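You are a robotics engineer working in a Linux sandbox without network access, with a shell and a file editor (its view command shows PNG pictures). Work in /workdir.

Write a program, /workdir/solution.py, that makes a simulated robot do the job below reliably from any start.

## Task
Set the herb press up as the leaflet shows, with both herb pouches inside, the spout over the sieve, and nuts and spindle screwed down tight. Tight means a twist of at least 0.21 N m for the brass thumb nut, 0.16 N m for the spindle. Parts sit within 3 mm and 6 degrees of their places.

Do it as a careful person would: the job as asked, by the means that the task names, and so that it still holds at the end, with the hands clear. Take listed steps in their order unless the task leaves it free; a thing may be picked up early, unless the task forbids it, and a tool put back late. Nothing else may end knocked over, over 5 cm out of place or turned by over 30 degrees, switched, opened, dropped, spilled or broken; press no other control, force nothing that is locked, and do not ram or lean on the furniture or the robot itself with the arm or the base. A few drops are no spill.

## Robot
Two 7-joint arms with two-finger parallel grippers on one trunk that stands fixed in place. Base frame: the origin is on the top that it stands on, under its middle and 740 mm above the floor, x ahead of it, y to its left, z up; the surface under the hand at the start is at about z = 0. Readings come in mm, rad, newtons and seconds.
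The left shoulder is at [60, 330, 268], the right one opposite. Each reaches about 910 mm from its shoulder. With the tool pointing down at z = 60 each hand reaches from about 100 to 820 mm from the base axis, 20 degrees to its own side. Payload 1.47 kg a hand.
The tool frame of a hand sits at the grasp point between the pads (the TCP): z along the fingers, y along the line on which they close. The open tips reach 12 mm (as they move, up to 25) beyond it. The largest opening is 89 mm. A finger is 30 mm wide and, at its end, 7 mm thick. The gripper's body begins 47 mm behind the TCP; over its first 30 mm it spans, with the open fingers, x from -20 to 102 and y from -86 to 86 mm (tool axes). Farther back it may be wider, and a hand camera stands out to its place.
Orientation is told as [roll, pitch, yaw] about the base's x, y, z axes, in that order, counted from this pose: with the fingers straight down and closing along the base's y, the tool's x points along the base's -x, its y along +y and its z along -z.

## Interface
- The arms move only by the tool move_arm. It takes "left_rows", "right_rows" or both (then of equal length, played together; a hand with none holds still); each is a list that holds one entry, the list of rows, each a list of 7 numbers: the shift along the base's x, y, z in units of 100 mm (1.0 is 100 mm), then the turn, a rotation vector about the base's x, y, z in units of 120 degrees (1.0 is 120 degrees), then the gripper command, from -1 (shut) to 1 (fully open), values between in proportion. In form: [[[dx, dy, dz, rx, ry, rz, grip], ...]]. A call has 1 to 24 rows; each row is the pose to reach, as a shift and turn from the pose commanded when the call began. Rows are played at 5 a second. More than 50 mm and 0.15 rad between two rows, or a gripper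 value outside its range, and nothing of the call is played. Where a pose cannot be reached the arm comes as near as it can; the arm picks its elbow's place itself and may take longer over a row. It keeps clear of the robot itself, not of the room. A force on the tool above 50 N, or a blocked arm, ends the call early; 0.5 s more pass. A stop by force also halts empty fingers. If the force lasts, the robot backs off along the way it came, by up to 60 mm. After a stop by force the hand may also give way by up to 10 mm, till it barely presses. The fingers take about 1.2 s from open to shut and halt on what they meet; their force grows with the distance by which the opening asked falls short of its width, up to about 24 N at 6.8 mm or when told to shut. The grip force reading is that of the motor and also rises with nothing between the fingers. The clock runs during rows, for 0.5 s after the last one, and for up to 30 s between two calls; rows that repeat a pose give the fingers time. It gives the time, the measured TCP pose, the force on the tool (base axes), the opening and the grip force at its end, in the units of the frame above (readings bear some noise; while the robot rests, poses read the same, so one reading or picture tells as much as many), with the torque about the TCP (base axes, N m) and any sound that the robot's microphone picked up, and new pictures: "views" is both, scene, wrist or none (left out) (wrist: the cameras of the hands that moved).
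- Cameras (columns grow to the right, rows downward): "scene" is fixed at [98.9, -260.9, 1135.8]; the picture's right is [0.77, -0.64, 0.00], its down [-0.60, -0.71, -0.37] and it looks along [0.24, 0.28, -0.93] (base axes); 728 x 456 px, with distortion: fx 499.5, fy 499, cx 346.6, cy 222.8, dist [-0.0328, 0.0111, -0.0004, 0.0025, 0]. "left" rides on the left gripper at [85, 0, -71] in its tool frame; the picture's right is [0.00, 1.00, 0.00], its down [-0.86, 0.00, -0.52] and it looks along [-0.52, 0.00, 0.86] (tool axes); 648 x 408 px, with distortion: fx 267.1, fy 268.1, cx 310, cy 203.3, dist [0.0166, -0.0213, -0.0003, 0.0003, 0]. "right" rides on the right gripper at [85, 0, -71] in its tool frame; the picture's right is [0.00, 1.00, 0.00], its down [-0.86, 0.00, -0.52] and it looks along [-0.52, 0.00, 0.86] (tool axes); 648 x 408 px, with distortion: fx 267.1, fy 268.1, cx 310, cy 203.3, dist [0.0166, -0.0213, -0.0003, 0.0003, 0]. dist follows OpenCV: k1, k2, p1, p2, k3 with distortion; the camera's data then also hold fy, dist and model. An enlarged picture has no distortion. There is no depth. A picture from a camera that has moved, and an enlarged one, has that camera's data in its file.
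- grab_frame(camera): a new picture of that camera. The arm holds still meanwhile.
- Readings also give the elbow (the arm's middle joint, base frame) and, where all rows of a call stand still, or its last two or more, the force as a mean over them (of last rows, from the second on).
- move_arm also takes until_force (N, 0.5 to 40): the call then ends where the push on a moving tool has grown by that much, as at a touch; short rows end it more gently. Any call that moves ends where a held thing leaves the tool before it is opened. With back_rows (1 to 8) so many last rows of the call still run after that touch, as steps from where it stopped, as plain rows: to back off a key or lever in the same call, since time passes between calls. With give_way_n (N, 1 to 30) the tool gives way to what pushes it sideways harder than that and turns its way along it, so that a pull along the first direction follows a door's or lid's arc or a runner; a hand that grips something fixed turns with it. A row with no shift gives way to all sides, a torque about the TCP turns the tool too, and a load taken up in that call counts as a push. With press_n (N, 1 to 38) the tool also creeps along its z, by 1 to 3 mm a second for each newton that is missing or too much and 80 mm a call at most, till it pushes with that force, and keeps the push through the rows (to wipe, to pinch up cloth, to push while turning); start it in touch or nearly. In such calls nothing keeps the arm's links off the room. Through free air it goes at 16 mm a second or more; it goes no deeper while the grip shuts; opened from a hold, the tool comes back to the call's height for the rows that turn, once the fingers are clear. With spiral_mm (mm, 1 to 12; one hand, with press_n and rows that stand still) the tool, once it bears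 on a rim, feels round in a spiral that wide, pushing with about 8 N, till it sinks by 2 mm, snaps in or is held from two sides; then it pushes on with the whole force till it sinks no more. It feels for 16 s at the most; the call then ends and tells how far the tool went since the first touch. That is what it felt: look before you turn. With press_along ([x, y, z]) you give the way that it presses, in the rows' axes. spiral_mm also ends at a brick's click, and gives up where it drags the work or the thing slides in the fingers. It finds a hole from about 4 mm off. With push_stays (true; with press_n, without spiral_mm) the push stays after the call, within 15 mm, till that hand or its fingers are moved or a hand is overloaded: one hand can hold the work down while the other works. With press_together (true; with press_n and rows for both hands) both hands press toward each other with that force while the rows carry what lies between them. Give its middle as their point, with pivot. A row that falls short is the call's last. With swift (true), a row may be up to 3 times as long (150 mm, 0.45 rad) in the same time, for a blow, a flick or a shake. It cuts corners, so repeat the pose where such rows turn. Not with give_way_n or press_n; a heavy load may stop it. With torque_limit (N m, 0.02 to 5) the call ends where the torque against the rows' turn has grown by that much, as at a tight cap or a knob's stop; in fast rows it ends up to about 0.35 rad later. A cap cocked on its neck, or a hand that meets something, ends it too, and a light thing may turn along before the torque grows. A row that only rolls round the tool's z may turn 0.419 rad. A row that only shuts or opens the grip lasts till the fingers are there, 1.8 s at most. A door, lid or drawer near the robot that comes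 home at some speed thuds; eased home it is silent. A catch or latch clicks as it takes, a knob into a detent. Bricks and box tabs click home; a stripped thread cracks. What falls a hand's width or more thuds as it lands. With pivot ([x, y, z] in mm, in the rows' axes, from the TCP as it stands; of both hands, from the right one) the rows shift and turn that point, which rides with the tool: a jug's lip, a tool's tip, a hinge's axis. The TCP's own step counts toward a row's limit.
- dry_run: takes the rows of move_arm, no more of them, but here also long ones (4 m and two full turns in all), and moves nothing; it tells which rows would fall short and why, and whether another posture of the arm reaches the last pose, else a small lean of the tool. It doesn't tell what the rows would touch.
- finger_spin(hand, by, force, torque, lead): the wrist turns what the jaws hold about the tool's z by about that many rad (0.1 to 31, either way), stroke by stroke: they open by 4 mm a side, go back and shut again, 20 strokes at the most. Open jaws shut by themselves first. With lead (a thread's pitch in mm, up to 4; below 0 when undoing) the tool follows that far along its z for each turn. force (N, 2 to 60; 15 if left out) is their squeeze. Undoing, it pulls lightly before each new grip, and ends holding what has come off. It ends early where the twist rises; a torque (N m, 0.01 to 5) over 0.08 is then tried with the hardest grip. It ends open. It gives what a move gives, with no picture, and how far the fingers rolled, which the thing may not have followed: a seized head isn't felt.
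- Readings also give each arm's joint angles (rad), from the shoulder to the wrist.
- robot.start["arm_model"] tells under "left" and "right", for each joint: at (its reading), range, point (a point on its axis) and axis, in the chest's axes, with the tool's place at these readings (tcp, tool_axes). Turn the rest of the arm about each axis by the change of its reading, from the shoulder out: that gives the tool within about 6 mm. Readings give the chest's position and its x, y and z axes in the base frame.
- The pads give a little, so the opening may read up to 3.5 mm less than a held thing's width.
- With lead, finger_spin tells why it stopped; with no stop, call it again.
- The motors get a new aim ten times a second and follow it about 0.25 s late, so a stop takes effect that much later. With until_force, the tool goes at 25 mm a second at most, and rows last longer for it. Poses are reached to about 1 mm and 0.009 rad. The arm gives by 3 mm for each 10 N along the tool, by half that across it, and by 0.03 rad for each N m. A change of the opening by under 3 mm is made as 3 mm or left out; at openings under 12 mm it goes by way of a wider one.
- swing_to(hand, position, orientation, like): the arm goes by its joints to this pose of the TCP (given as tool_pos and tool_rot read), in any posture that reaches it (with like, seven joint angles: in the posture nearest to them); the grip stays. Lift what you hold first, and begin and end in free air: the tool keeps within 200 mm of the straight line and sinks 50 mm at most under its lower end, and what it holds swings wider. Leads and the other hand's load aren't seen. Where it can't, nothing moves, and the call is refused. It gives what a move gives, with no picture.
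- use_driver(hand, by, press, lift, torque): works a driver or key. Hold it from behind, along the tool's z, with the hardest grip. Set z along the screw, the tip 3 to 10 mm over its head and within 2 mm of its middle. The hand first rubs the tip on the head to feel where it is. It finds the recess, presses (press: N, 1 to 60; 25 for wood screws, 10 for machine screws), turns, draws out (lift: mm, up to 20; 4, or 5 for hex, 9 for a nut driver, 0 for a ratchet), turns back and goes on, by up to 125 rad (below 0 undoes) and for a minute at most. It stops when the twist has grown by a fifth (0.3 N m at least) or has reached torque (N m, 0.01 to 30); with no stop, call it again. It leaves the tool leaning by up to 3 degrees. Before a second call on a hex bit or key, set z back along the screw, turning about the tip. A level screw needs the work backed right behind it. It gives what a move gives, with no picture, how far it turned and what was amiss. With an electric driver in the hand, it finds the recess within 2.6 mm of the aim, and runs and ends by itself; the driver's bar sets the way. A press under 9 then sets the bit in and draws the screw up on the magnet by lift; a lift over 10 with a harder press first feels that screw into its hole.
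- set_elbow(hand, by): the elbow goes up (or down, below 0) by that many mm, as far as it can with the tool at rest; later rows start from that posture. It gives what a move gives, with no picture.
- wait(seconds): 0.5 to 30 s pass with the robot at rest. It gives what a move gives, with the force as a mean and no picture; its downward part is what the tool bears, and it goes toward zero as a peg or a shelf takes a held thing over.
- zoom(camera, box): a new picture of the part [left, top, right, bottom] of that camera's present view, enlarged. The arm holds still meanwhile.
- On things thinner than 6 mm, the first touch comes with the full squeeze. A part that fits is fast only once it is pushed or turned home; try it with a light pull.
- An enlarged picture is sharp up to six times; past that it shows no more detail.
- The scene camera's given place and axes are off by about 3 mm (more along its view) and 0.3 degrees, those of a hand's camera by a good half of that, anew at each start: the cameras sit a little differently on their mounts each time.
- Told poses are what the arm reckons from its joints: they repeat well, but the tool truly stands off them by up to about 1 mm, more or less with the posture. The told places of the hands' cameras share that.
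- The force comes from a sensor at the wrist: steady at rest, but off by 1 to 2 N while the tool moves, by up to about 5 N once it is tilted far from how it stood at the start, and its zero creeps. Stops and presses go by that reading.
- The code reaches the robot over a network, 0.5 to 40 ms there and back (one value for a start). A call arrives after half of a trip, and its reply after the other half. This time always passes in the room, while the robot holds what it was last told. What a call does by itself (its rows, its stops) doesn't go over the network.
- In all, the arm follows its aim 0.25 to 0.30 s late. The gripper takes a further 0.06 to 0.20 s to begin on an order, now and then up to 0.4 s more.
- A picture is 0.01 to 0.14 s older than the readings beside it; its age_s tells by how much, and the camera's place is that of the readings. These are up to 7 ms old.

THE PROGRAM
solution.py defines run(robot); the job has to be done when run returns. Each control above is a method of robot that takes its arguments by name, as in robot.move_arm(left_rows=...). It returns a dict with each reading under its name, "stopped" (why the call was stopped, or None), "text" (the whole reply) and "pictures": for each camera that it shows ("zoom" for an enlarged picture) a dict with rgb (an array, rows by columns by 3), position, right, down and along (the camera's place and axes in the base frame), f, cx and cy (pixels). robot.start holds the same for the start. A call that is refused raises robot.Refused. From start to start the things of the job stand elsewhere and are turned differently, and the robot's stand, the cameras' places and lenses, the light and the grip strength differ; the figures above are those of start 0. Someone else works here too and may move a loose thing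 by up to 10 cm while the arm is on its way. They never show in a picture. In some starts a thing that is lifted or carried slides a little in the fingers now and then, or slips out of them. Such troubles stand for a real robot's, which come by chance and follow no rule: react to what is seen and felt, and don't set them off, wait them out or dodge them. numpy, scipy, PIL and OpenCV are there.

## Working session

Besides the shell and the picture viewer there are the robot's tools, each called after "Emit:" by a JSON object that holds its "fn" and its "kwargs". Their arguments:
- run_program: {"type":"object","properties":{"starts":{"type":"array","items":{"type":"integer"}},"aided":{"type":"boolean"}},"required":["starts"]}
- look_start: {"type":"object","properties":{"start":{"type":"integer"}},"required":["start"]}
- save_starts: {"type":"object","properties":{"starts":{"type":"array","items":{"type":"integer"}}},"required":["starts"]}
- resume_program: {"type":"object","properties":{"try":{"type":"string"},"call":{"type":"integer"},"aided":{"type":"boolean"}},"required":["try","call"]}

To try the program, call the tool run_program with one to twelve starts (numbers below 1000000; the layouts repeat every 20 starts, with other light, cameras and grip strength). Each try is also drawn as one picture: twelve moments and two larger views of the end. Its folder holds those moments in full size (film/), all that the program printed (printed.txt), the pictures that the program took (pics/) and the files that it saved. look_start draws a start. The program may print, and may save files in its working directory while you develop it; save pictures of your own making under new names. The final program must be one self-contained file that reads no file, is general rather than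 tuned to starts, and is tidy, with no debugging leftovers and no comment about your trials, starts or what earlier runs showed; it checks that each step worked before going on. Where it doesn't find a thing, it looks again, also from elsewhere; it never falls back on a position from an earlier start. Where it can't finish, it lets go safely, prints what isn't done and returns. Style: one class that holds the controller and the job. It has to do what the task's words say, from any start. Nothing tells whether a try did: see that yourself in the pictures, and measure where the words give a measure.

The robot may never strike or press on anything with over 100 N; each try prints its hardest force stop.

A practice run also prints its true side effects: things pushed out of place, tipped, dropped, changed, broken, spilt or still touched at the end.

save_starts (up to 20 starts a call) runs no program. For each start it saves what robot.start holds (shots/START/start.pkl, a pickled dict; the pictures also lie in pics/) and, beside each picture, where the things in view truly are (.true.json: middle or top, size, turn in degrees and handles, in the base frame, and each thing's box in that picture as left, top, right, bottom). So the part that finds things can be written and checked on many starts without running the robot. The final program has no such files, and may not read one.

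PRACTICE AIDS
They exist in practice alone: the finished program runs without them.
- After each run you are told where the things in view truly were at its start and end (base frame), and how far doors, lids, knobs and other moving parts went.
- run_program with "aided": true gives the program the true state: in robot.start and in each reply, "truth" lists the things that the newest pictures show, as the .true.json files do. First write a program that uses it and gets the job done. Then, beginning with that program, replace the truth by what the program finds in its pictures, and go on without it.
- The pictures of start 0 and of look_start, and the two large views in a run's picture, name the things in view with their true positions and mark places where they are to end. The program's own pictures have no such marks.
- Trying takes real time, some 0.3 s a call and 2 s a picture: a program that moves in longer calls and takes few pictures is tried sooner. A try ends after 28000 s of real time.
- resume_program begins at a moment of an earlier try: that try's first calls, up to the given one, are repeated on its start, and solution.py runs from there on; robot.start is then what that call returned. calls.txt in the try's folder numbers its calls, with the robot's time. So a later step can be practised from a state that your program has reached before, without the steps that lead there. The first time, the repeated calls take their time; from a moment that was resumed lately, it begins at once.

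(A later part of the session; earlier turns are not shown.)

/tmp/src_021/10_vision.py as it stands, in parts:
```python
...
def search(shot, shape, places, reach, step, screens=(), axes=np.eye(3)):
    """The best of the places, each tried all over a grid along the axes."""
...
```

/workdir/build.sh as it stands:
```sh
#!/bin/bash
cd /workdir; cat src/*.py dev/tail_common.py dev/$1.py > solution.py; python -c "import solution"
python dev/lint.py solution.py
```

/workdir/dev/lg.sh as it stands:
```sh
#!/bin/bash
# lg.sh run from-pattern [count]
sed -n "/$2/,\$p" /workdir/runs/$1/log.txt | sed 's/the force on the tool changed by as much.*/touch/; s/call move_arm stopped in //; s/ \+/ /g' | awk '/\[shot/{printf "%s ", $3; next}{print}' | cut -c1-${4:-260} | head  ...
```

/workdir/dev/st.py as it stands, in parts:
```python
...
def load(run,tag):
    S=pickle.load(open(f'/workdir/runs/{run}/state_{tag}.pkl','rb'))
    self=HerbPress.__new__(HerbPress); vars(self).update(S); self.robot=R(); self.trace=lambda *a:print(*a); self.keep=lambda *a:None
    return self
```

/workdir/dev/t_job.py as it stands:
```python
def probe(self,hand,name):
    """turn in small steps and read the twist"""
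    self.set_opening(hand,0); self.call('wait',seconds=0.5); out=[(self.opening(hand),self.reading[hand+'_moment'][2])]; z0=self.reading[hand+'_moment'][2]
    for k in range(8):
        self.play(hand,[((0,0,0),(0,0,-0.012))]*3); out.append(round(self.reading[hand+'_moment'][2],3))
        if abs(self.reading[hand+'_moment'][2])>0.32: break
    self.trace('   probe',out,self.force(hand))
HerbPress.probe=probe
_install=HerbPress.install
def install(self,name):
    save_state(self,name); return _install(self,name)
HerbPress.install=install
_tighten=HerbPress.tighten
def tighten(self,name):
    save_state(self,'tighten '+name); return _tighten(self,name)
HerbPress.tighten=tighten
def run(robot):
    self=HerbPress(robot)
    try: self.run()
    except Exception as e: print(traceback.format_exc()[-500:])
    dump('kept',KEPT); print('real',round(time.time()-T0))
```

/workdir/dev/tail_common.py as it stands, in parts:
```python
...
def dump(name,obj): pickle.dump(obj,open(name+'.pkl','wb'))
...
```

Emit:
{"fn": "run_program", "kwargs": {"starts": [52,53,54,55,56,57,58,59,60,61,62,63], "aided": true}}

```text
start 52: the program ran to its end; ended at 753 s after 433 calls; force stops 0; side effects: none; picture: runs/026_start52/film.png
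truly, at the start (base frame, mm): white beaker middle [674.0, 48.0, 18.0], turned 86.0 degrees; red sieve middle [272.0, 204.0, 11.0], turned -32.0 degrees; drip pan middle [395.0, 99.0, 12.0], turned -83.0 degrees; drain disc middle [123.0, 148.0, 5.0], turned 127.0 degrees; perforated sleeve middle [524.0, 27.0, 31.0], turned 142.0 degrees; herb pouch middle [353.0, 275.0, 10.0], turned -149.0 degrees; herb pouch middle [612.0, 245.0, 10.0], turned 29.0 degrees; white plunger middle [284.0, -223.0, 18.0], turned -113.0 degrees; green crossbar middle [350.0, -317.0, 8.0], turned 17.0 degrees; brass thumb nut middle [486.0, -245.0, 38.0], turned 90.0 degrees; brass thumb nut middle [486.0, -295.0, 38.0], turned 90.0 degrees; spindle middle [486.0, -350.0, 48.0], turned 90.0 degrees; press frame middle [369.0, -60.0, 95.0], turned -90.0 degrees; press leaflet middle [648.0, -320.0, 133.0], turned -91.0 degrees
truly, at the end (base frame, mm): white beaker middle [317.0, -61.0, 33.0], turned 46.0 degrees; red sieve middle [317.0, -60.0, 52.0], turned -13.0 degrees; drip pan middle [381.0, -59.0, 78.0], turned -90.0 degrees; perforated sleeve middle [396.0, -60.0, 101.0], turned 139.0 degrees; herb pouch middle [395.0, -62.0, 89.0], turned -172.0 degrees; herb pouch middle [396.0, -60.0, 109.0], turned -144.0 degrees; white plunger middle [395.0, -60.0, 137.0], turned -153.0 degrees; green crossbar middle [396.0, -61.0, 173.0], turned 90.0 degrees; brass thumb nut middle [396.0, -128.0, 189.0], turned -179.0 degrees; brass thumb nut middle [486.0, -295.0, 38.0], turned 90.0 degrees; spindle middle [486.0, -350.0, 48.0], turned 90.0 degrees; press frame middle [368.0, -60.0, 95.0], turned -90.0 degrees; stepped side middle [421.0, -689.0, 76.0], turned 0.0 degrees; stepped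 side middle [351.0, -689.0, 76.0], turned 0.0 degrees; blue header sign middle [491.0, -685.0, 47.0], turned -90.0 degrees; yellow price strip middle [291.0, -685.0, 22.0], turned -90.0 degrees
, in run
    self.persist(self.tighten, name)
    ~~~~~~~~~~~~^^^^^^^^^^^^^^^^^^^^
  File "solution.py", line 1868, in persist
    return action(subject)
  File "solution.py", line 1857, in tighten
    self.probe(hand, name)
    ^^^^^^^^^^
AttributeError: 'HerbPress' object has no attribute 'probe'
 2523

start 53: the program ran to its end; ended at 787 s after 466 calls; force stops 0; side effects: none; picture: runs/026_start53/film.png
truly, at the start (base frame, mm): white beaker middle [497.0, 112.0, 18.0], turned -66.0 degrees; red sieve middle [77.0, 153.0, 11.0], turned 121.0 degrees; drip pan middle [349.0, 250.0, 12.0], turned -40.0 degrees; drain disc middle [186.0, 443.0, 5.0], turned -142.0 degrees; perforated sleeve middle [513.0, 210.0, 31.0], turned -116.0 degrees; herb pouch middle [501.0, 335.0, 10.0], turned 165.0 degrees; herb pouch middle [441.0, 410.0, 10.0], turned -32.0 degrees; green crossbar middle [266.0, -263.0, 8.0], turned 3.0 degrees; brass thumb nut middle [436.0, -145.0, 38.0], turned 90.0 degrees; brass thumb nut middle [436.0, -195.0, 38.0], turned 90.0 degrees; spindle middle [322.0, -147.0, 23.0], turned -9.0 degrees; press frame middle [319.0, 40.0, 95.0], turned -90.0 degrees; press leaflet middle [584.0, -222.0, 133.0], turned -94.0 degrees
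truly, at the end (base frame, mm): white beaker middle [267.0, 41.0, 33.0], turned -127.0 degrees; red sieve middle [266.0, 42.0, 52.0], turned -91.0 degrees; drip pan middle [330.0, 41.0, 78.0], turned -90.0 degrees; perforated sleeve middle [345.0, 42.0, 101.0], turned -115.0 degrees; herb pouch middle [346.0, 40.0, 89.0], turned -179.0 degrees; herb pouch middle [345.0, 41.0, 109.0], turned -69.0 degrees; white plunger middle [346.0, 41.0, 137.0], turned -27.0 degrees; green crossbar middle [346.0, 41.0, 173.0], turned -90.0 degrees; brass thumb nut middle [436.0, -145.0, 38.0], turned 90.0 degrees; brass thumb nut middle [346.0, -28.0, 189.0], turned -105.0 degrees; spindle middle [322.0, -147.0, 23.0], turned -9.0 degrees; press frame middle [318.0, 40.0, 95.0], turned -90.0 degrees; stepped side middle [371.0, -589.0, 76.0], turned 0.0 degrees; blue header sign middle [441.0, -585.0, 47.0], turned -90.0 degrees; stepped side middle [301.0, -589.0, 76.0], turned 0.0 degrees; press leaflet middle [584.0, -222.0, 133.0], turned -94.0 degrees
, in run
    self.persist(self.tighten, name)
    ~~~~~~~~~~~~^^^^^^^^^^^^^^^^^^^^
  File "solution.py", line 1868, in persist
    return action(subject)
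  File "solution.py", line 1857, in tighten
    self.probe(hand, name)
    ^^^^^^^^^^
AttributeError: 'HerbPress' object has no attribute 'probe'
 2482

start 54: the program ran to its end; ended at 1879 s after 573 calls; force stops 0; side effects: none; picture: runs/026_start54/film.png
truly, at the start (base frame, mm): white beaker middle [255.0, 230.0, 18.0], turned -109.0 degrees; red sieve middle [164.0, -18.0, 11.0], turned 168.0 degrees; drip pan middle [362.0, 171.0, 12.0], turned -10.0 degrees; drain disc middle [486.0, 253.0, 5.0], turned 63.0 degrees; perforated sleeve middle [583.0, -34.0, 31.0], turned -24.0 degrees; herb pouch middle [563.0, 127.0, 10.0], turned -142.0 degrees; herb pouch middle [515.0, 342.0, 10.0], turned -99.0 degrees; white plunger middle [285.0, -255.0, 18.0], turned -1.0 degrees; green crossbar middle [400.0, -320.0, 8.0], turned 100.0 degrees; brass thumb nut middle [486.0, -245.0, 38.0], turned 90.0 degrees; brass thumb nut middle [486.0, -295.0, 38.0], turned 90.0 degrees; spindle middle [483.0, -500.0, 23.0], turned -105.0 degrees; press frame middle [369.0, -60.0, 95.0], turned -90.0 degrees; press leaflet middle [643.0, -325.0, 133.0], turned -89.0 degrees
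truly, at the end (base frame, mm): white beaker middle [318.0, -60.0, 33.0], turned 76.0 degrees; red sieve middle [318.0, -60.0, 52.0], turned 128.0 degrees; drip pan middle [380.0, -60.0, 78.0], turned -90.0 degrees; drain disc middle [396.0, -60.0, 75.0], turned 64.0 degrees; perforated sleeve middle [335.0, -115.0, 44.0], turned -46.0 degrees; herb pouch middle [563.0, 127.0, 10.0], turned -142.0 degrees; herb pouch middle [515.0, 342.0, 10.0], turned -99.0 degrees; white plunger middle [285.0, -255.0, 18.0], turned -1.0 degrees; green crossbar middle [400.0, -320.0, 8.0], turned 100.0 degrees; brass thumb nut middle [486.0, -245.0, 38.0], turned 90.0 degrees; brass thumb nut middle [486.0, -295.0, 38.0], turned 90.0 degrees; spindle middle [483.0, -500.0, 23.0], turned -105.0 degrees; press frame middle [369.0, -60.0, 95.0], turned -90.0 degrees; press leaflet middle [643.0, -325.0, 133.0], turned -89.0 degrees
Not done: sleeve, pouch 1, pouch 2, plunger, crossbar, nut 1, nut 2, spindle (it is no longer where it was) 5161

start 55: the program ran to its end; ended at 708 s after 430 calls; force stops 0; side effects: none; picture: runs/026_start55/film.png
truly, at the start (base frame, mm): white beaker middle [380.0, 74.0, 18.0], turned 63.0 degrees; red sieve middle [577.0, -64.0, 11.0], turned 178.0 degrees; drip pan middle [482.0, 247.0, 12.0], turned 75.0 degrees; drain disc middle [248.0, 286.0, 5.0], turned 83.0 degrees; perforated sleeve middle [502.0, -55.0, 31.0], turned -99.0 degrees; herb pouch middle [449.0, 128.0, 10.0], turned -88.0 degrees; herb pouch middle [275.0, 63.0, 10.0], turned 95.0 degrees; white plunger middle [172.0, -178.0, 18.0], turned -76.0 degrees; green crossbar middle [233.0, -422.0, 8.0], turned 70.0 degrees; brass thumb nut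 middle [436.0, -295.0, 38.0], turned 90.0 degrees; brass thumb nut middle [436.0, -345.0, 38.0], turned 90.0 degrees; spindle middle [358.0, -293.0, 23.0], turned 137.0 degrees; press frame middle [319.0, -110.0, 95.0], turned -90.0 degrees; press leaflet middle [599.0, -378.0, 133.0], turned -90.0 degrees
truly, at the end (base frame, mm): white beaker middle [266.0, -110.0, 33.0], turned 179.0 degrees; red sieve middle [266.0, -109.0, 52.0], turned -163.0 degrees; drip pan middle [331.0, -110.0, 78.0], turned -90.0 degrees; drain disc middle [347.0, -109.0, 74.0], turned -57.0 degrees; perforated sleeve middle [347.0, -110.0, 101.0], turned -98.0 degrees; herb pouch middle [349.0, -109.0, 89.0], turned -101.0 degrees; herb pouch middle [426.0, -104.0, 10.0], turned 148.0 degrees; white plunger middle [347.0, -109.0, 117.0], turned -76.0 degrees; green crossbar middle [346.0, -109.0, 173.0], turned 90.0 degrees; brass thumb nut middle [436.0, -295.0, 38.0], turned 90.0 degrees; brass thumb nut middle [346.0, -178.0, 189.0], turned 131.0 degrees; spindle middle [358.0, -293.0, 23.0], turned 137.0 degrees; press frame middle [318.0, -110.0, 95.0], turned -90.0 degrees; press leaflet middle [599.0, -378.0, 133.0], turned -90.0 degrees; stepped side middle [301.0, -739.0, 76.0], turned 0.0 degrees; stepped side middle [371.0, -739.0, 76.0], turned 0.0 degrees
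, in run
    self.persist(self.tighten, name)
    ~~~~~~~~~~~~^^^^^^^^^^^^^^^^^^^^
  File "solution.py", line 1868, in persist
    return action(subject)
  File "solution.py", line 1857, in tighten
    self.probe(hand, name)
    ^^^^^^^^^^
AttributeError: 'HerbPress' object has no attribute 'probe'
 2313

start 56: the program ran to its end; ended at 516 s after 229 calls; force stops 0; side effects: none; picture: runs/026_start56/film.png
truly, at the start (base frame, mm): white beaker middle [196.0, 42.0, 18.0], turned -81.0 degrees; red sieve middle [201.0, 213.0, 11.0], turned 144.0 degrees; drip pan middle [359.0, 392.0, 12.0], turned -173.0 degrees; drain disc middle [231.0, -113.0, 5.0], turned 179.0 degrees; perforated sleeve middle [559.0, 257.0, 31.0], turned -90.0 degrees; herb pouch middle [545.0, 33.0, 10.0], turned 38.0 degrees; herb pouch middle [466.0, 116.0, 10.0], turned -18.0 degrees; white plunger middle [263.0, -232.0, 18.0], turned 176.0 degrees; green crossbar middle [401.0, -361.0, 8.0], turned 80.0 degrees; brass thumb nut middle [486.0, -245.0, 38.0], turned 90.0 degrees; brass thumb nut middle [486.0, -295.0, 38.0], turned 90.0 degrees; spindle middle [505.0, -389.0, 19.0], turned -58.0 degrees; press frame middle [369.0, -60.0, 95.0], turned -90.0 degrees; press leaflet middle [637.0, -330.0, 133.0], turned -90.0 degrees
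truly, at the end (base frame, mm): white beaker middle [318.0, -60.0, 33.0], turned 59.0 degrees; red sieve middle [318.0, -60.0, 52.0], turned -141.0 degrees; drip pan middle [381.0, -61.0, 78.0], turned -91.0 degrees; drain disc middle [410.0, -55.0, 80.0], turned -103.0 degrees; perforated sleeve middle [559.0, 257.0, 31.0], turned -90.0 degrees; herb pouch middle [545.0, 33.0, 10.0], turned 38.0 degrees; herb pouch middle [466.0, 116.0, 10.0], turned -18.0 degrees; white plunger middle [263.0, -232.0, 18.0], turned 176.0 degrees; green crossbar middle [401.0, -361.0, 8.0], turned 80.0 degrees; brass thumb nut middle [486.0, -245.0, 38.0], turned 90.0 degrees; brass thumb nut middle [486.0, -295.0, 38.0], turned 90.0 degrees; spindle middle [505.0, -389.0, 19.0], turned -58.0 degrees; press frame middle [369.0, -60.0, 95.0], turned -90.0 degrees
Not done: disc, sleeve, pouch 1, pouch 2, plunger, crossbar, nut 1, nut 2, spindle (no arm can take it) 1551

start 57: the program ran to its end; ended at 847 s after 514 calls; force stops 0; side effects: none; picture: runs/026_start57/film.png
truly, at the start (base frame, mm): white beaker middle [377.0, 293.0, 18.0], turned 54.0 degrees; red sieve middle [117.0, 209.0, 11.0], turned 119.0 degrees; drip pan middle [354.0, 120.0, 12.0], turned -25.0 degrees; drain disc middle [510.0, 158.0, 5.0], turned -36.0 degrees; perforated sleeve middle [476.0, 48.0, 31.0], turned 67.0 degrees; herb pouch middle [461.0, -135.0, 10.0], turned -41.0 degrees; herb pouch middle [182.0, -32.0, 10.0], turned -30.0 degrees; white plunger middle [177.0, -414.0, 18.0], turned 22.0 degrees; green crossbar middle [315.0, -382.0, 8.0], turned 96.0 degrees; brass thumb nut middle [436.0, -295.0, 38.0], turned 90.0 degrees; brass thumb nut middle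 [436.0, -345.0, 38.0], turned 81.0 degrees; spindle middle [420.0, -446.0, 23.0], turned 36.0 degrees; press frame middle [319.0, -110.0, 95.0], turned -90.0 degrees; press leaflet middle [593.0, -417.0, 133.0], turned -89.0 degrees
truly, at the end (base frame, mm): white beaker middle [268.0, -110.0, 33.0], turned -22.0 degrees; red sieve middle [267.0, -109.0, 52.0], turned 139.0 degrees; drip pan middle [331.0, -110.0, 78.0], turned -91.0 degrees; drain disc middle [346.0, -110.0, 74.0], turned -15.0 degrees; perforated sleeve middle [347.0, -111.0, 101.0], turned 47.0 degrees; herb pouch middle [344.0, -111.0, 109.0], turned 43.0 degrees; white plunger middle [347.0, -110.0, 137.0], turned 162.0 degrees; green crossbar middle [347.0, -109.0, 173.0], turned 90.0 degrees; brass thumb nut middle [346.0, -178.0, 189.0], turned 96.0 degrees; brass thumb nut middle [479.0, 131.0, 15.0], turned -76.0 degrees; spindle middle [420.0, -446.0, 23.0], turned 36.0 degrees; press frame middle [319.0, -110.0, 95.0], turned -90.0 degrees; press leaflet middle [593.0, -417.0, 133.0], turned -89.0 degrees
, in run
    self.persist(self.tighten, name)
    ~~~~~~~~~~~~^^^^^^^^^^^^^^^^^^^^
  File "solution.py", line 1868, in persist
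    return action(subject)
  File "solution.py", line 1857, in tighten
    self.probe(hand, name)
    ^^^^^^^^^^
AttributeError: 'HerbPress' object has no attribute 'probe'
 2763

start 58: the program ran to its end; ended at 780 s after 464 calls; force stops 0; side effects: none; picture: runs/026_start58/film.png
truly, at the start (base frame, mm): white beaker middle [190.0, 116.0, 18.0], turned -1.0 degrees; red sieve middle [258.0, 195.0, 11.0], turned -23.0 degrees; drip pan middle [416.0, 163.0, 12.0], turned -96.0 degrees; drain disc middle [117.0, -14.0, 5.0], turned 25.0 degrees; perforated sleeve middle [597.0, -15.0, 31.0], turned -172.0 degrees; herb pouch middle [542.0, 80.0, 10.0], turned 150.0 degrees; herb pouch middle [657.0, 122.0, 10.0], turned 19.0 degrees; white plunger middle [352.0, -398.0, 18.0], turned -85.0 degrees; green crossbar middle [257.0, -239.0, 8.0], turned 21.0 degrees; brass thumb nut middle [486.0, -245.0, 38.0], turned 90.0 degrees; brass thumb nut middle [486.0, -295.0, 38.0], turned 90.0 degrees; spindle middle [423.0, -301.0, 23.0], turned -62.0 degrees; press leaflet middle [621.0, -331.0, 133.0], turned -88.0 degrees; press frame middle [369.0, -60.0, 95.0], turned -90.0 degrees
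truly, at the end (base frame, mm): white beaker middle [318.0, -60.0, 33.0], turned -135.0 degrees; red sieve middle [317.0, -60.0, 52.0], turned -43.0 degrees; drip pan middle [380.0, -60.0, 78.0], turned -90.0 degrees; perforated sleeve middle [396.0, -60.0, 101.0], turned 148.0 degrees; herb pouch middle [395.0, -61.0, 89.0], turned -172.0 degrees; herb pouch middle [395.0, -60.0, 109.0], turned -4.0 degrees; white plunger middle [396.0, -60.0, 137.0], turned -87.0 degrees; green crossbar middle [396.0, -59.0, 173.0], turned -90.0 degrees; brass thumb nut middle [486.0, -245.0, 38.0], turned 90.0 degrees; brass thumb nut middle [396.0, -128.0, 189.0], turned -145.0 degrees; spindle middle [423.0, -301.0, 23.0], turned -62.0 degrees; press frame middle [369.0, -60.0, 95.0], turned -90.0 degrees; press leaflet middle [621.0, -331.0, 133.0], turned -88.0 degrees
, in run
    self.persist(self.tighten, name)
    ~~~~~~~~~~~~^^^^^^^^^^^^^^^^^^^^
  File "solution.py", line 1868, in persist
    return action(subject)
  File "solution.py", line 1857, in tighten
    self.probe(hand, name)
    ^^^^^^^^^^
AttributeError: 'HerbPress' object has no attribute 'probe'
 2519

start 59: the program ran to its end; ended at 890 s after 430 calls; force stops 0; side effects: none; picture: runs/026_start59/film.png
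truly, at the start (base frame, mm): white beaker middle [134.0, -110.0, 18.0], turned -121.0 degrees; red sieve middle [253.0, 215.0, 11.0], turned 75.0 degrees; drip pan middle [244.0, 91.0, 12.0], turned -85.0 degrees; drain disc middle [374.0, 249.0, 5.0], turned 151.0 degrees; perforated sleeve middle [408.0, 84.0, 31.0], turned -63.0 degrees; herb pouch middle [517.0, 100.0, 10.0], turned 0.0 degrees; herb pouch middle [100.0, 115.0, 10.0], turned -100.0 degrees; white plunger middle [186.0, -323.0, 18.0], turned -77.0 degrees; green crossbar middle [351.0, -390.0, 8.0], turned -88.0 degrees; brass thumb nut middle [436.0, -295.0, 38.0], turned 90.0 degrees; brass thumb nut middle [436.0, -345.0, 38.0], turned 90.0 degrees; spindle middle [431.0, -435.0, 23.0], turned -88.0 degrees; press leaflet middle [591.0, -359.0, 133.0], turned -91.0 degrees; press frame middle [319.0, -110.0, 95.0], turned -90.0 degrees
truly, at the end (base frame, mm): white beaker middle [188.0, 464.0, 18.0], turned -166.0 degrees; red sieve middle [267.0, -114.0, 26.0], turned 74.0 degrees; drip pan middle [330.0, -109.0, 78.0], turned -90.0 degrees; drain disc middle [347.0, -109.0, 75.0], turned 132.0 degrees; perforated sleeve middle [333.0, -116.0, 117.0], turned -64.0 degrees; herb pouch middle [517.0, 100.0, 10.0], turned 0.0 degrees; herb pouch middle [100.0, 115.0, 10.0], turned -100.0 degrees; white plunger middle [186.0, -323.0, 18.0], turned -77.0 degrees; green crossbar middle [351.0, -390.0, 8.0], turned -88.0 degrees; brass thumb nut middle [436.0, -295.0, 38.0], turned 90.0 degrees; brass thumb nut middle [436.0, -345.0, 38.0], turned 90.0 degrees; spindle middle [431.0, -435.0, 23.0], turned -88.0 degrees; press frame middle [319.0, -110.0, 95.0], turned -90.0 degrees;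 press leaflet middle [591.0, -359.0, 133.0], turned -91.0 degrees
in sample
    return np.concatenate([cv2.remap(image, part, None, cv2.INTER_LINEAR)
                           ~~~~~~~~~^^^^^^^^^^^^^^^^^^^^^^^^^^^^^^^^^^^^^
cv2.error: OpenCV(4.12.0) /io/opencv/modules/imgproc/src/imgwarp.cpp:1703: error: (-215:Assertion failed) !_map1.empty() in function 'remap'

 2852

start 60: the program ran to its end; ended at 1296 s after 742 calls; force stops 0; side effects: none; picture: runs/026_start60/film.png
truly, at the start (base frame, mm): white beaker middle [112.0, 159.0, 18.0], turned -20.0 degrees; red sieve middle [225.0, 249.0, 11.0], turned 23.0 degrees; drip pan middle [423.0, 173.0, 12.0], turned 94.0 degrees; drain disc middle [538.0, 318.0, 5.0], turned 109.0 degrees; perforated sleeve middle [607.0, 117.0, 31.0], turned -89.0 degrees; herb pouch middle [401.0, 357.0, 10.0], turned 32.0 degrees; herb pouch middle [533.0, 46.0, 10.0], turned -164.0 degrees; white plunger middle [89.0, -164.0, 18.0], turned 125.0 degrees; green crossbar middle [363.0, -290.0, 8.0], turned 53.0 degrees; brass thumb nut middle [486.0, -245.0, 38.0], turned 90.0 degrees; brass thumb nut middle [486.0, -295.0, 38.0], turned 90.0 degrees; spindle middle [500.0, -27.0, 23.0], turned -57.0 degrees; press frame middle [369.0, -60.0, 95.0], turned -90.0 degrees; press leaflet middle [637.0, -318.0, 133.0], turned -92.0 degrees
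truly, at the end (base frame, mm): white beaker middle [318.0, -60.0, 33.0], turned 38.0 degrees; red sieve middle [318.0, -60.0, 52.0], turned 45.0 degrees; drip pan middle [380.0, -59.0, 78.0], turned -90.0 degrees; perforated sleeve middle [396.0, -59.0, 101.0], turned -70.0 degrees; herb pouch middle [396.0, -58.0, 89.0], turned -31.0 degrees; herb pouch middle [395.0, -58.0, 109.0], turned -175.0 degrees; white plunger middle [397.0, -60.0, 137.0], turned -55.0 degrees; green crossbar middle [396.0, -61.0, 173.0], turned 90.0 degrees; brass thumb nut middle [396.0, -128.0, 189.0], turned -176.0 degrees; brass thumb nut middle [486.0, -295.0, 38.0], turned 90.0 degrees; spindle middle [500.0, -27.0, 23.0], turned -57.0 degrees; press frame middle [369.0, -60.0, 95.0], turned -90.0 degrees; press leaflet middle [638.0, -318.0, 133.0], turned -92.0 degrees
, in run
    self.persist(self.tighten, name)
    ~~~~~~~~~~~~^^^^^^^^^^^^^^^^^^^^
  File "solution.py", line 1868, in persist
    return action(subject)
  File "solution.py", line 1857, in tighten
    self.probe(hand, name)
    ^^^^^^^^^^
AttributeError: 'HerbPress' object has no attribute 'probe'
 3883

start 61: the program ran to its end; ended at 852 s after 506 calls; force stops 0; side effects: none; picture: runs/026_start61/film.png
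truly, at the start (base frame, mm): white beaker middle [159.0, 146.0, 18.0], turned -92.0 degrees; red sieve middle [301.0, 346.0, 11.0], turned 172.0 degrees; drip pan middle [294.0, 218.0, 12.0], turned -80.0 degrees; drain disc middle [553.0, 293.0, 5.0], turned 156.0 degrees; perforated sleeve middle [527.0, 143.0, 31.0], turned 39.0 degrees; herb pouch middle [495.0, 40.0, 10.0], turned -134.0 degrees; herb pouch middle [417.0, 297.0, 10.0], turned 33.0 degrees; white plunger middle [155.0, -201.0, 18.0], turned -110.0 degrees; green crossbar middle [342.0, -181.0, 8.0], turned 88.0 degrees; brass thumb nut middle [436.0, -145.0, 38.0], turned 90.0 degrees; brass thumb nut middle [436.0, -195.0, 38.0], turned 90.0 degrees; spindle middle [249.0, -138.0, 23.0], turned 129.0 degrees; press frame middle [319.0, 40.0, 95.0], turned -90.0 degrees; press leaflet middle [587.0, -268.0, 133.0], turned -88.0 degrees
truly, at the end (base frame, mm): white beaker middle [268.0, 40.0, 33.0], turned 14.0 degrees; red sieve middle [267.0, 40.0, 52.0], turned 176.0 degrees; drip pan middle [330.0, 40.0, 78.0], turned -91.0 degrees; drain disc middle [346.0, 40.0, 74.0], turned 75.0 degrees; perforated sleeve middle [346.0, 39.0, 101.0], turned 25.0 degrees; herb pouch middle [347.0, 40.0, 109.0], turned -158.0 degrees; white plunger middle [346.0, 39.0, 137.0], turned -42.0 degrees; green crossbar middle [347.0, 40.0, 173.0], turned 90.0 degrees; brass thumb nut middle [436.0, -145.0, 38.0], turned 90.0 degrees; brass thumb nut middle [346.0, -28.0, 189.0], turned 79.0 degrees; spindle middle [249.0, -138.0, 23.0], turned 129.0 degrees; press frame middle [318.0, 40.0, 95.0], turned -90.0 degrees; press leaflet middle [587.0, -268.0, 133.0], turned -88.0 degrees; blue header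 sign middle [441.0, -585.0, 47.0], turned -90.0 degrees; stepped side middle [371.0, -589.0, 76.0], turned 0.0 degrees; stepped side middle [301.0, -589.0, 76.0], turned 0.0 degrees
, in run
    self.persist(self.tighten, name)
    ~~~~~~~~~~~~^^^^^^^^^^^^^^^^^^^^
  File "solution.py", line 1868, in persist
    return action(subject)
  File "solution.py", line 1857, in tighten
    self.probe(hand, name)
    ^^^^^^^^^^
AttributeError: 'HerbPress' object has no attribute 'probe'
 2728

start 62: the program ran to its end; ended at 1321 s after 744 calls; force stops 0; side effects: none; picture: runs/026_start62/film.png
truly, at the start (base frame, mm): white beaker middle [224.0, 173.0, 18.0], turned -175.0 degrees; red sieve middle [342.0, 89.0, 11.0], turned -22.0 degrees; drip pan middle [584.0, -2.0, 12.0], turned 128.0 degrees; drain disc middle [119.0, 213.0, 5.0], turned -108.0 degrees; perforated sleeve middle [607.0, 131.0, 31.0], turned 3.0 degrees; herb pouch middle [180.0, 58.0, 10.0], turned 101.0 degrees; herb pouch middle [479.0, 139.0, 10.0], turned 57.0 degrees; white plunger middle [233.0, -198.0, 18.0], turned 96.0 degrees; green crossbar middle [329.0, -270.0, 8.0], turned 96.0 degrees; brass thumb nut middle [486.0, -245.0, 38.0], turned 90.0 degrees; brass thumb nut middle [486.0, -295.0, 38.0], turned 90.0 degrees; spindle middle [432.0, -462.0, 23.0], turned 67.0 degrees; press frame middle [369.0, -60.0, 95.0], turned -90.0 degrees; press leaflet middle [642.0, -352.0, 133.0], turned -89.0 degrees
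truly, at the end (base frame, mm): white beaker middle [317.0, -59.0, 33.0], turned -33.0 degrees; red sieve middle [317.0, -60.0, 52.0], turned 41.0 degrees; drip pan middle [380.0, -61.0, 78.0], turned -89.0 degrees; drain disc middle [396.0, -60.0, 74.0], turned -145.0 degrees; perforated sleeve middle [397.0, -61.0, 101.0], turned -163.0 degrees; herb pouch middle [396.0, -62.0, 109.0], turned 179.0 degrees; herb pouch middle [397.0, -60.0, 89.0], turned 90.0 degrees; white plunger middle [396.0, -60.0, 137.0], turned 56.0 degrees; green crossbar middle [396.0, -59.0, 173.0], turned 90.0 degrees; brass thumb nut middle [396.0, -128.0, 189.0], turned 156.0 degrees; brass thumb nut middle [486.0, -295.0, 38.0], turned 90.0 degrees; spindle middle [432.0, -462.0, 23.0], turned 67.0 degrees; press frame middle [369.0, -60.0, 95.0], turned -90.0 degrees; press leaflet middle [643.0, -352.0, 133.0], turned -89.0 degrees
, in run
    self.persist(self.tighten, name)
    ~~~~~~~~~~~~^^^^^^^^^^^^^^^^^^^^
  File "solution.py", line 1868, in persist
    return action(subject)
  File "solution.py", line 1857, in tighten
    self.probe(hand, name)
    ^^^^^^^^^^
AttributeError: 'HerbPress' object has no attribute 'probe'
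 4105

start 63: the program ran to its end; ended at 437 s after 219 calls; force stops 0; side effects: none; picture: runs/026_start63/film.png
truly, at the start (base frame, mm): white beaker middle [192.0, 52.0, 18.0], turned 31.0 degrees; red sieve middle [595.0, 524.0, 11.0], turned -76.0 degrees; drip pan middle [121.0, 536.0, 12.0], turned 141.0 degrees; drain disc middle [351.0, 618.0, 5.0], turned 140.0 degrees; perforated sleeve middle [441.0, 404.0, 31.0], turned 117.0 degrees; herb pouch middle [628.0, 343.0, 10.0], turned -124.0 degrees; herb pouch middle [548.0, 276.0, 10.0], turned 128.0 degrees; white plunger middle [206.0, 373.0, 18.0], turned -174.0 degrees; green crossbar middle [317.0, 6.0, 8.0], turned 67.0 degrees; brass thumb nut middle [486.0, 55.0, 38.0], turned 90.0 degrees; brass thumb nut middle [485.0, -42.0, 38.0], turned 95.0 degrees; spindle middle [473.0, -126.0, 23.0], turned -39.0 degrees; press leaflet middle [637.0, -30.0, 133.0], turned -90.0 degrees; press frame middle [368.0, 240.0, 95.0], turned -90.0 degrees
truly, at the end (base frame, mm): white beaker middle [318.0, 240.0, 33.0], turned 131.0 degrees; red sieve middle [318.0, 240.0, 52.0], turned -157.0 degrees; drip pan middle [381.0, 240.0, 78.0], turned -90.0 degrees; drain disc middle [417.0, 228.0, 87.0], turned 71.0 degrees; perforated sleeve middle [441.0, 404.0, 31.0], turned 117.0 degrees; herb pouch middle [628.0, 343.0, 10.0], turned -124.0 degrees; herb pouch middle [548.0, 276.0, 10.0], turned 128.0 degrees; white plunger middle [206.0, 373.0, 18.0], turned -174.0 degrees; green crossbar middle [317.0, 6.0, 8.0], turned 67.0 degrees; brass thumb nut middle [486.0, 55.0, 38.0], turned 90.0 degrees; brass thumb nut middle [485.0, -42.0, 38.0], turned 95.0 degrees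; spindle middle [473.0, -126.0, 23.0], turned -39.0 degrees; press frame middle [368.0, 240.0, 95.0], turned -90.0 degrees
in sample
    return np.concatenate([cv2.remap(image, part, None, cv2.INTER_LINEAR)
                           ~~~~~~~~~^^^^^^^^^^^^^^^^^^^^^^^^^^^^^^^^^^^^^
cv2.error: OpenCV(4.12.0) /io/opencv/modules/imgproc/src/imgwarp.cpp:1703: error: (-215:Assertion failed) !_map1.empty() in function 'remap'

 1377
```

```bash
cd /workdir; python - <<'EOF'
s=open('dev/t_job.py').read(); a=s.index('def run(robot)'); open('dev/tail_common.py','a').write(s[:a]); open('dev/t_job.py','w').write(s[a:])
EOF
for n in 52 53 54 55 56 57 58 59 60 61 62 63; do sed 's/ \+/ /g; s/array(//g; s/\.,/,/g; s/\.\]/]/g' runs/026_start$n/log.txt | awk -v n=$n '/DROP/{if(o)print o; o=n" "$0; k=0; nm=$3} /STEP/{if(o)print o; o=""} o&&/ found /&&$3==nm&&k<1{o=o" => "$0; k++} o&&/ERROR/&&!/test drop/{o=o" E"} END{if(o)print o}' | cut -c1-210; done
```

```text
52 264 DROP sleeve [16. 9. 7] [([ 11, 7, 117]), 15)] => 274 found sleeve [406.93 -51.41 115.97] 15 0.61
52 421 DROP pouch 2 [-17. -24. 13] [] => 434 found pouch 2 [408.6 -89.75 152.5 ] 135 0.47
53 167 DROP sieve [-15. -15. 13] [] => 177 found sieve [127.26 23.19 10.38] 180 0.75
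54 217 DROP beaker [-9. 28. 8] [([-96, -0, 37]), 0)] E => 270 found beaker [327.61 142.29 21.67] 90 0.64
54 619 DROP sleeve [-37. -34. 6] [([-39, -36, 120]), 3)] => 630 found sleeve [395.1 -57.22 119.16] 166 0.49 E E E E E E E
55 134 DROP sieve [30. -3. 7] [([-77, -1, 58]), 20)]
55 352 DROP pouch 2 [28. 5. 2] [([ 1, -0, 89]), 0), ([ 29, 4, 142]), 0)]
57 100 DROP beaker [ 13. -36. 15] [([-83, -48, 35]), 6)] E => 118 found beaker [ 262.32 -157.87 34.82] 6 0.95
57 386 DROP pouch 1 [-35. 25. 25] [([-135, 147, 10]), 180), ([-166, 78, 10]), 0)] => 418 found pouch 1 [178.77 -33.49 10.51] 0 0.86
57 655 DROP nut 1 [ 14. -12. 5] [([ 90, -185, 38]), 0), ([134, 235, 15]), 90), ([134, 236, 15]), 90)] => 679 found nut 1 [ 435.58 -295.68 38. ] 0 0.85
58 90 DROP beaker [ 15. -11. 23] [([-79, -3, 35]), 7)]
58 573 DROP nut 1 [ 3. 34. 16] [([ 90, -186, 38]), 0), ([ 4, -33, 189]), 0)] => 583 found nut 1 [396.76 -92.46 193.65] 1 0.57
59 95 DROP beaker [14. 17. 21] [([-80, 18, 37]), 0)] => 106 found beaker [265.8 -93.12 36.57] 0 0.95 E E
59 727 DROP sleeve [-25. -9. 16] [([-13, -6, 117]), 16)] => 738 found sleeve [ 332.99 -112.66 118.2 ] 14 0.71 E E
60 125 DROP beaker [-10. 17. 20] [([-155, 65, 22]), 90)] => 136 found beaker [241.87 6.57 21.69] 90 0.69
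60 284 DROP sieve [ 1. -33. 7] [([-131, -63, 18]), 158)] E E => 315 found sieve [ 266.07 -121.71 18.17] 158 0.74
60 637 DROP pouch 2 [-17. -27. 15] [([-1, 1, 89]), 0), ([-125, -71, 18]), 30)] => 648 found pouch 2 [ 277.67 -128.7 36.14] 135 0.71 E E
60 981 DROP nut 1 [ 3. -20. 22] [([124, -72, 8]), 180), ([ 89, -235, 38]), 0)] => 991 found nut 1 [ 520.6 -132.13 7.97] 180 0.61
61 129 DROP beaker [-27. 16. 16] [([-197, -43, 22]), 90)] => 140 found beaker [148.58 -2.28 21.66] 90 0.76
61 505 DROP sleeve [ -4. -25. 23] [([ -1, -7, 109]), 5)]
62 91 DROP beaker [-25. 36. 7] [([-132, 25, 18]), 0)] => 102 found beaker [263.27 -36.7 18.06] 0 0.93
62 372 DROP sleeve [-34. -17. 18] [([ -42, -111, 35]), 102)] => 382 found sleeve [ 354.22 -168.34 36.15] 76 0.6 E
62 806 DROP pouch 2 [ 15. -25. 13] [([ 100, -139, 14]), 168), ([ 0, 1, 89]), 0)] => 816 found pouch 2 [ 496.53 -198.4 10.49] 0 0.58 E E
63 276 DROP disc [ 26. -14. 23] [([ 22, -12, 87]), 33)] => 287 found disc [418.52 237.92 89.58] 135 0.66
```

```bash
cd /workdir; bash dev/lg.sh 026_start55 "DROP pouch 2" 16 170; echo; bash dev/lg.sh 026_start59 "DROP beaker" 42 150; echo; bash dev/lg.sh 026_start56 "STEP disc" 30 170 | grep -v "found .* 0 0\.[789]"
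```

```text
352 DROP pouch 2 [28. 5. 2.] [(array([ 1., -0., 89.]), 0), (array([ 29., 4., 142.]), 0)]
352 ERROR pouch 2 test drop
357 let go 65.0 [-0.3 0. 0.6]
43 359 frame [ 0.2 -0.07 0.1 ] 0.79
359 seated pouch 2 [2.11 0.96]
363 row 3 (right hand): touch
44 369 frame [-0.23 0.2 0.31] 0.81
369 STEP plunger
369 take plunger right 36 43 None [ 1.97 -1. -0.9 2.83 -0.69 1.5 0.3 ] [ 1.19 0.28 0. 1.95 -0.12 1.19 -0.32]
45 381 seen [ 171.62 -178.46 -0.03] [ 0.31 0.05 -0.03] 0.0 0.87
46 386 seen [ 171.17 -178.74 -0.02] [-0.45 -0.29 0.01] 0.0 0.78
388 grip 22.0 27.7 [ 0.1 -0.4 0.7]
389 lifted 22.0 28.3 [-0.2 -0.3 0. ]
47 397 load [-0.22 0.25 -0.5 ] [-0.09 -0.35 0.03] 0.65
400 row 24 (right hand): touch
405 down [0. 0. 0.] [ 0.15 -0.11 -0.02] [ 0.1 -0.9 0.7] 22.0

95 DROP beaker [14. 17. 21.] [(array([-80., 18., 37.]), 0)]
95 ERROR beaker test drop
99 let go 63.3 [ 0.1 0.5 -0.1]
16 102 frame [-0.61 -1. -0.23] 0.79
102 seated beaker [-2.07 0.73 0.01] [-0.07 0.19 0. ] 0.23
17 103 frame [ 0.1 -0.12 0.05] 0.79
103 seated beaker [-1.26 -0.38 0.02] [-0.4 0.27 0. ] 0.27
18 104 frame [-0.33 0.08 -0.22] 0.78
104 seated beaker [-2.64 0.92 -0.01] [-0.14 0.08 -0. ] 0.29
19 104 frame [ 0.06 0.06 -0.2 ] 0.78
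104 seated beaker [-5.44 4.43 -0.01] [ 2.04 -2.15 -0. ] 0.39
20 106 propped [(array([266., -93., 37.]), 0, 0.95, True), (array([269., -91., 36.]), 12, 0.91, True), (array([268., -93., 41.]), 13, 0.89, True)]
106 found beaker [265.8 -93.12 36.57] 0 0.95
21 106 propped [(array([266., -93., 37.]), 0, 0.93, True), (array([269., -93., 36.]), 11, 0.91, True), (array([264., -94., 42.]), 5, 0.79, True)]
106 found beaker [265.77 -92.86 36.89] 0 0.93
106 take beaker left 17 13 frame [ 1.12 0.15 0. 2.2 -0. 0.8 -2.37] [ 1.6 0.27 -0.45 2.18 0.18 0.72 -2.11]
22 137 seen [265.96 -92.76 18.72] [ 0.16 0.1 -0.16] 0.001 0.89
23 141 seen [265.89 -92.76 18.37] [-0.07 -0. -0.35] 0.001 0.87
143 grip 43.1 20.5 [ 0.3 0.4 -0.3]
144 lifted 43.1 21.1 [ 0.3 0.4 -0.5]
24 150 load [-0.53 -0.25 0.04] [ 0.19 -0.01 0. ] 0.89
150 frame [ 0.74 -0.2 0.45] 0.71
150 row 2 (left hand): the held thing left the tool; the commanded pose is now the measured one
155 down [0. 0. 0.] [ 0.08 -0.03 -3.22] [ 0.1 0.3 -0.2] 0.0
155 ERROR beaker it slipped over its seat
159 let go 8.1 [0. 0.5 0.3]
25 170 frame [-0.15 0.11 0.25] 0.78
170 seated beaker [-3.24 0.95 -0.03] [ 0.13 -0.28 -0. ] 0.52
26 174 frame [ 0.12 -0.05 0.14] 0.72
174 seated beaker [-2.89 -0.75 0. ] [0.17 0.31 0. ] 0.53
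27 176 frame [-0.24 0.11 0.05] 0.77
176 seated beaker [-2.43 0.6 -0.01] [-0.02 -0.17 0. ] 0.41
28 176 frame [-0.01 0.01 0.05] 0.76
176 seated beaker [-6.9 2.83 -0.29] [-0.18 -0.59 -0. ] 0.58
176 take beaker left 16 13 frame [ 1.15 0.17 0. 2.16 -0.01 0.8 -1.99] [ 1.16 0.25 0. 2.19 -0. 0.71 -1.98]
29 184 seen [ 252.36 -110.01 14.12] [-7.31 -2.62 -0.09] 0.011 0.3
184 ERROR beaker it is no longer where it was
30 192 frame [ 0.35 0.16 -0.1 ] 0.74
192 seated beaker [-2.57 -1.25 -0.03] [ 0.02 0.15 -0. ] 0.38
31 194 frame [-0.19 -0.19 -0.13] 0.88
194 seated beaker [-2.01 -2.42 -0.01] [ 0.32 -0.1 0. ] 0.5
194 STEP sieve

236 STEP disc
236 take disc left 26 12 frame [ 0.77 0.21 0.45 2.19 -0.13 0.77 0.95] [ 0.86 0.26 0. 2.01 -0. 0.86 1.91]
35 244 seen [ 230.51 -112.32 -0.26] [ 1.46 1.52 -0.19] 0.0 0.82
36 248 seen [ 230.39 -112.28 -0.74] [-0.12 0.04 -0.48] 0.0 0.87
251 grip 48.0 26.5 [-0.3 0.1 0.4]
252 lifted 48.0 26.6 [-0.1 0. -0.4]
254 row 11 (left hand): the held thing left the tool; the commanded pose is now the measured one
257 ERROR disc the left arm was stopped on its way
261 let go 3.8 [-0.4 -0.1 -0.1]
37 264 frame [ 0.04 -0.46 -0.23] 0.83
264 seated disc [ 1.66 -3.88 0.02] [-0.11 -0.07 -0. ] 0.26
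38 265 frame [-0.56 -0.09 -0.26] 0.78
265 seated disc [ 3.5 -0.3 0.01] [ 0.01 -0.05 0. ] 0.2
39 266 frame [ 0.57 0.63 -0.28] 0.8
266 seated disc [ 3.63 -1.38 0.02] [-0.09 -0.14 -0. ] 0.23
40 266 frame [ 0.03 -0.23 -0.08] 0.83
266 seated disc [ 5.05 -0.68 1.49] [ 0.18 -0.29 -0. ] 0.25
41 268 propped [(array([413., -59., 84.]), 155, 0.74, True), (array([409., -53., 82.]), 151, 0.72, True), (array([413., -58., 82.]), 28, 0.66, True)]
268 found disc [412.69 -58.57 83.75] 155 0.74
42 268 propped [(array([409., -53., 80.]), 150, 0.66, True), (array([412., -58., 87.]), 159, 0.55, True), (array([408., -46., 86.]), 136, 0.52, True)]
268 found disc [408.88 -53.19 80.4 ] 150 0.66
268 marks 0.57
268 ERROR disc no arm can take it
43 288 propped [(array([409., -54., 80.]), 167, 0.83, True), (array([406., -50., 82.]), 149, 0.61, True), (array([414., -43., 99.]), 134, 0.6, True)]
288 found disc [409.39 -53.69 79.98] 167 0.83
44 288 propped [(array([410., -54., 80.]), 148, 0.55, True), (array([410., -52., 85.]), 136, 0.53, True), (array([406., -49., 82.]), 149, 0.48, True)]
```

```bash
cd /workdir; cat > dev/pr_set.py <<'EOF'
# dataset of shots in which a lost part was searched for on the press
import pickle,re,glob,sys,numpy as np
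out=[]
for r in sorted(glob.glob('/workdir/runs/026_*')):
    L=open(r+'/log.txt').read().split('\n'); K=pickle.load(open(r+'/kept.pkl','rb')); step=None; cnt={}
    for a,b in zip(L,L[1:]):
        if ' STEP ' in a: step=a.split('STEP ')[1]
        if '[shot' in a and 'propped' in b:
            d=K[int(a.split()[2])]; cnt[step]=cnt.get(step,0)+1
            if cnt[step]<=8: out.append(dict(d,name=step,run=r[-2:],i=int(a.split()[2]),line=b))
pickle.dump(out,open('/workdir/dev/pr.pkl','wb'))
for d in out:
    F=d['places']['frame'][:3,3]; k=d['name'].split()[0]; m=re.search(r'array\(\[(.*?)\]\), (\d+), ([\d.]+), (\w+)',d['line'])
    if not m: print(d['run'],d['i'],'none'); continue
    p=np.array(eval(m[1])); T=sorted((t for t in d['truth'] or [] if k in t['name']),key=lambda t:np.linalg.norm(t['centre']-p))
    print(d['run'],d['i'],d['name'],int(d['pic']['f']),'|',(p-F).round().astype(int),m[2],m[3],m[4][0],'|',*[f"{(t['centre']-F).round().astype(int)} {t['tilt']}" for t in T])
EOF
python dev/pr_set.py | sed 's/ \+/ /g; s/\[ /[/g' | paste - - | cut -c1-200
```

```text
52 39 sleeve 529 | [10 9 116] 15 0.61 T | [11 7 117] 15	52 40 sleeve 888 | [10 9 115] 15 0.56 T | [11 7 117] 15
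52 58 pouch 2 636 | [12 -30 153] 135 0.47 T |	52 59 pouch 2 880 | [13 -30 143] 137 0.42 T |
54 16 beaker 696 | [-92 197 22] 90 0.68 F | [-91 196 22] 90	54 17 beaker 1070 | [-92 197 22] 90 0.68 F | [-91 196 22] 90
54 29 beaker 513 | [-45 180 22] 90 0.4 F | [-96 0 37] 0	54 38 beaker 525 | [-22 184 22] 90 0.35 F | [-96 0 37] 0
54 39 beaker 722 | [-70 215 45] 104 0.39 T | [-96 0 37] 0	54 48 beaker 600 | [-61 245 22] 90 0.41 F | [-96 0 37] 0
54 49 beaker 721 | [-102 209 29] 149 0.41 T | [-96 0 37] 0	54 58 beaker 576 | [-97 1 41] 0 0.91 T | [-96 0 37] 0
54 82 sleeve 592 | [0 3 119] 166 0.49 T | [-60 -55 44] 90	54 83 sleeve 1007 | [-53 -79 29] 90 0.41 F | [-60 -55 44] 90
54 92 sleeve 600 | [169 -81 29] 90 0.49 F | [-60 -55 44] 90	54 93 sleeve 1069 | [169 -82 29] 90 0.5 F | [-60 -55 44] 90
54 94 sleeve 605 | [-6 -15 125] 164 0.49 T | [-60 -55 44] 90	54 95 sleeve 718 | [-29 -18 124] 43 0.33 T | [-60 -55 44] 90
54 104 sleeve 633 | [170 -96 29] 90 0.49 F | [-60 -55 44] 90	54 105 sleeve 1070 | [170 -96 29] 90 0.49 F | [-60 -55 44] 90
56 41 disc 471 | [18 1 84] 155 0.74 T | [15 5 80] 3	56 42 disc 774 | [14 7 80] 150 0.66 T | [15 5 80] 3
56 43 disc 534 | [14 6 80] 167 0.83 T | [15 5 80] 3	56 44 disc 846 | [15 6 80] 148 0.55 T | [15 5 80] 3
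56 53 disc 578 | [18 3 93] 150 0.78 T | [15 5 80] 3	56 54 disc 1070 | [18 4 93] 151 0.59 T | [15 5 80] 3
56 55 disc 547 | [11 12 95] 122 0.69 T | [15 5 80] 3	56 56 disc 990 | [12 12 90] 123 0.52 T | [15 5 80] 3
57 25 beaker 474 | [-85 -48 35] 6 0.95 T | [-84 -48 35] 6	57 26 beaker 963 | [-85 -48 35] 6 0.92 T | [-84 -48 35] 6
57 56 none	57 94 nut 1 744 | [-7 -2 170] 92 0.3 T | [90 -185 38] 0 [133 241 15] 90
58 51 pouch 1 471 | [148 141 20] 178 0.83 T | [146 140 10] 0 [205 114 10] 0	58 52 pouch 1 769 | [148 140 19] 2 0.8 T | [146 140 10] 0 [205 114 10] 0
58 81 nut 1 510 | [1 -32 194] 1 0.57 T | [4 -32 189] 0 [90 -185 38] 0	58 82 nut 1 654 | [5 -31 188] 2 0.7 T | [4 -32 189] 0 [90 -185 38] 0
59 20 beaker 576 | [-80 17 37] 0 0.95 T | [-80 18 37] 0	59 21 beaker 1069 | [-80 17 37] 0 0.93 T | [-80 18 37] 0
59 39 sieve 747 | [-58 20 80] 169 0.35 T | [-79 -4 26] 0	59 48 sieve 478 | [-78 4 60] 14 0.5 T | [-79 -4 26] 0
59 49 sieve 917 | [-75 9 73] 166 0.35 T | [-79 -4 26] 0	59 58 sieve 616 | [-114 3 74] 91 0.33 T | [-79 -4 26] 0
59 67 sieve 464 | [-71 10 66] 167 0.49 T | [-79 -4 26] 0	59 68 sieve 751 | [-73 11 69] 17 0.43 T | [-79 -4 26] 0
59 91 sieve 516 | [-71 4 71] 105 0.37 T | [-80 -4 26] 0	59 100 sieve 537 | [-84 9 66] 167 0.42 T | [-80 -4 26] 0
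59 146 sleeve 551 | [-13 -3 118] 14 0.71 T | [-13 -6 117] 16	59 147 sleeve 917 | [-13 -2 119] 14 0.58 T | [-13 -6 117] 16
59 158 sleeve 511 | [-13 -7 114] 166 0.5 T | [-13 -6 117] 16	59 159 sleeve 774 | [-5 -2 106] 0 0.39 T | [-13 -6 117] 16
60 23 beaker 600 | [-155 67 22] 90 0.69 F | [-155 66 22] 90	60 51 sieve 640 | [-130 -62 18] 158 0.74 T | [-130 -63 18] 158
60 52 sieve 1071 | [-130 -62 18] 158 0.71 T | [-130 -63 18] 158	60 88 pouch 2 527 | [-119 -70 36] 135 0.71 T | [-125 -71 18] 30 [-1 1 89] 0
60 89 pouch 2 1002 | [-122 -71 30] 137 0.68 T | [-125 -71 18] 30 [-1 1 89] 0	60 91 pouch 2 636 | [-125 -73 26] 163 0.79 T | [-125 -71 18] 30 [-1 1 89] 0
60 92 pouch 2 1069 | [-125 -72 33] 154 0.72 T | [-125 -71 18] 30 [-1 1 89] 0	60 94 pouch 2 893 | [-126 -69 21] 151 0.81 T | [-125 -71 18] 30 [-1 1 89] 0
60 95 pouch 2 1069 | [-126 -69 21] 151 0.8 T | [-125 -71 18] 30 [-1 1 89] 0	60 99 pouch 2 576 | [30 208 23] 90 0.62 F | [30 210 24] 90 [-1 1 89] 0
60 100 pouch 2 1070 | [30 208 23] 90 0.63 F | [30 210 24] 90 [-1 1 89] 0	60 125 nut 1 510 | [125 -73 8] 180 0.61 F | [125 -73 8] 180 [90 -236 38] 0
60 126 nut 1 1070 | [124 -73 8] 180 0.66 F | [125 -73 8] 180 [90 -236 38] 0	61 30 beaker 547 | [84 160 18] 180 0.51 F | [84 159 22] 90
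62 58 sleeve 502 | [-41 -108 36] 76 0.6 T | [-41 -111 35] 102	62 59 sleeve 756 | [-41 -108 36] 76 0.56 T | [-41 -111 35] 102
62 67 sleeve 578 | [-153 -139 41] 167 0.57 T | [-117 -447 29] 90	62 68 sleeve 1072 | [172 -113 29] 90 0.51 F | [-117 -447 29] 90
62 103 pouch 2 694 | [101 -137 10] 0 0.58 F | [100 -139 14] 168 [0 1 89] 0	62 104 pouch 2 1071 | [101 -139 22] 132 0.77 T | [100 -139 14] 168 [0 1 89] 0
62 108 pouch 2 548 | [76 -228 61] 138 0.41 T | [100 -139 14] 168 [0 1 89] 0	63 37 disc 461 | [24 -2 90] 135 0.66 T | [22 -12 87] 33
63 38 disc 814 | [21 -4 88] 132 0.53 T | [22 -12 87] 33	63 47 disc 676 | [24 6 102] 149 0.49 T | [22 -12 87] 33
63 48 disc 898 | [25 6 109] 148 0.46 T | [22 -12 87] 33	63 57 disc 508 | [20 -3 89] 135 0.64 T | [22 -12 87] 33
63 58 disc 853 | [14 -10 87] 136 0.49 T | [22 -12 87] 33	
```

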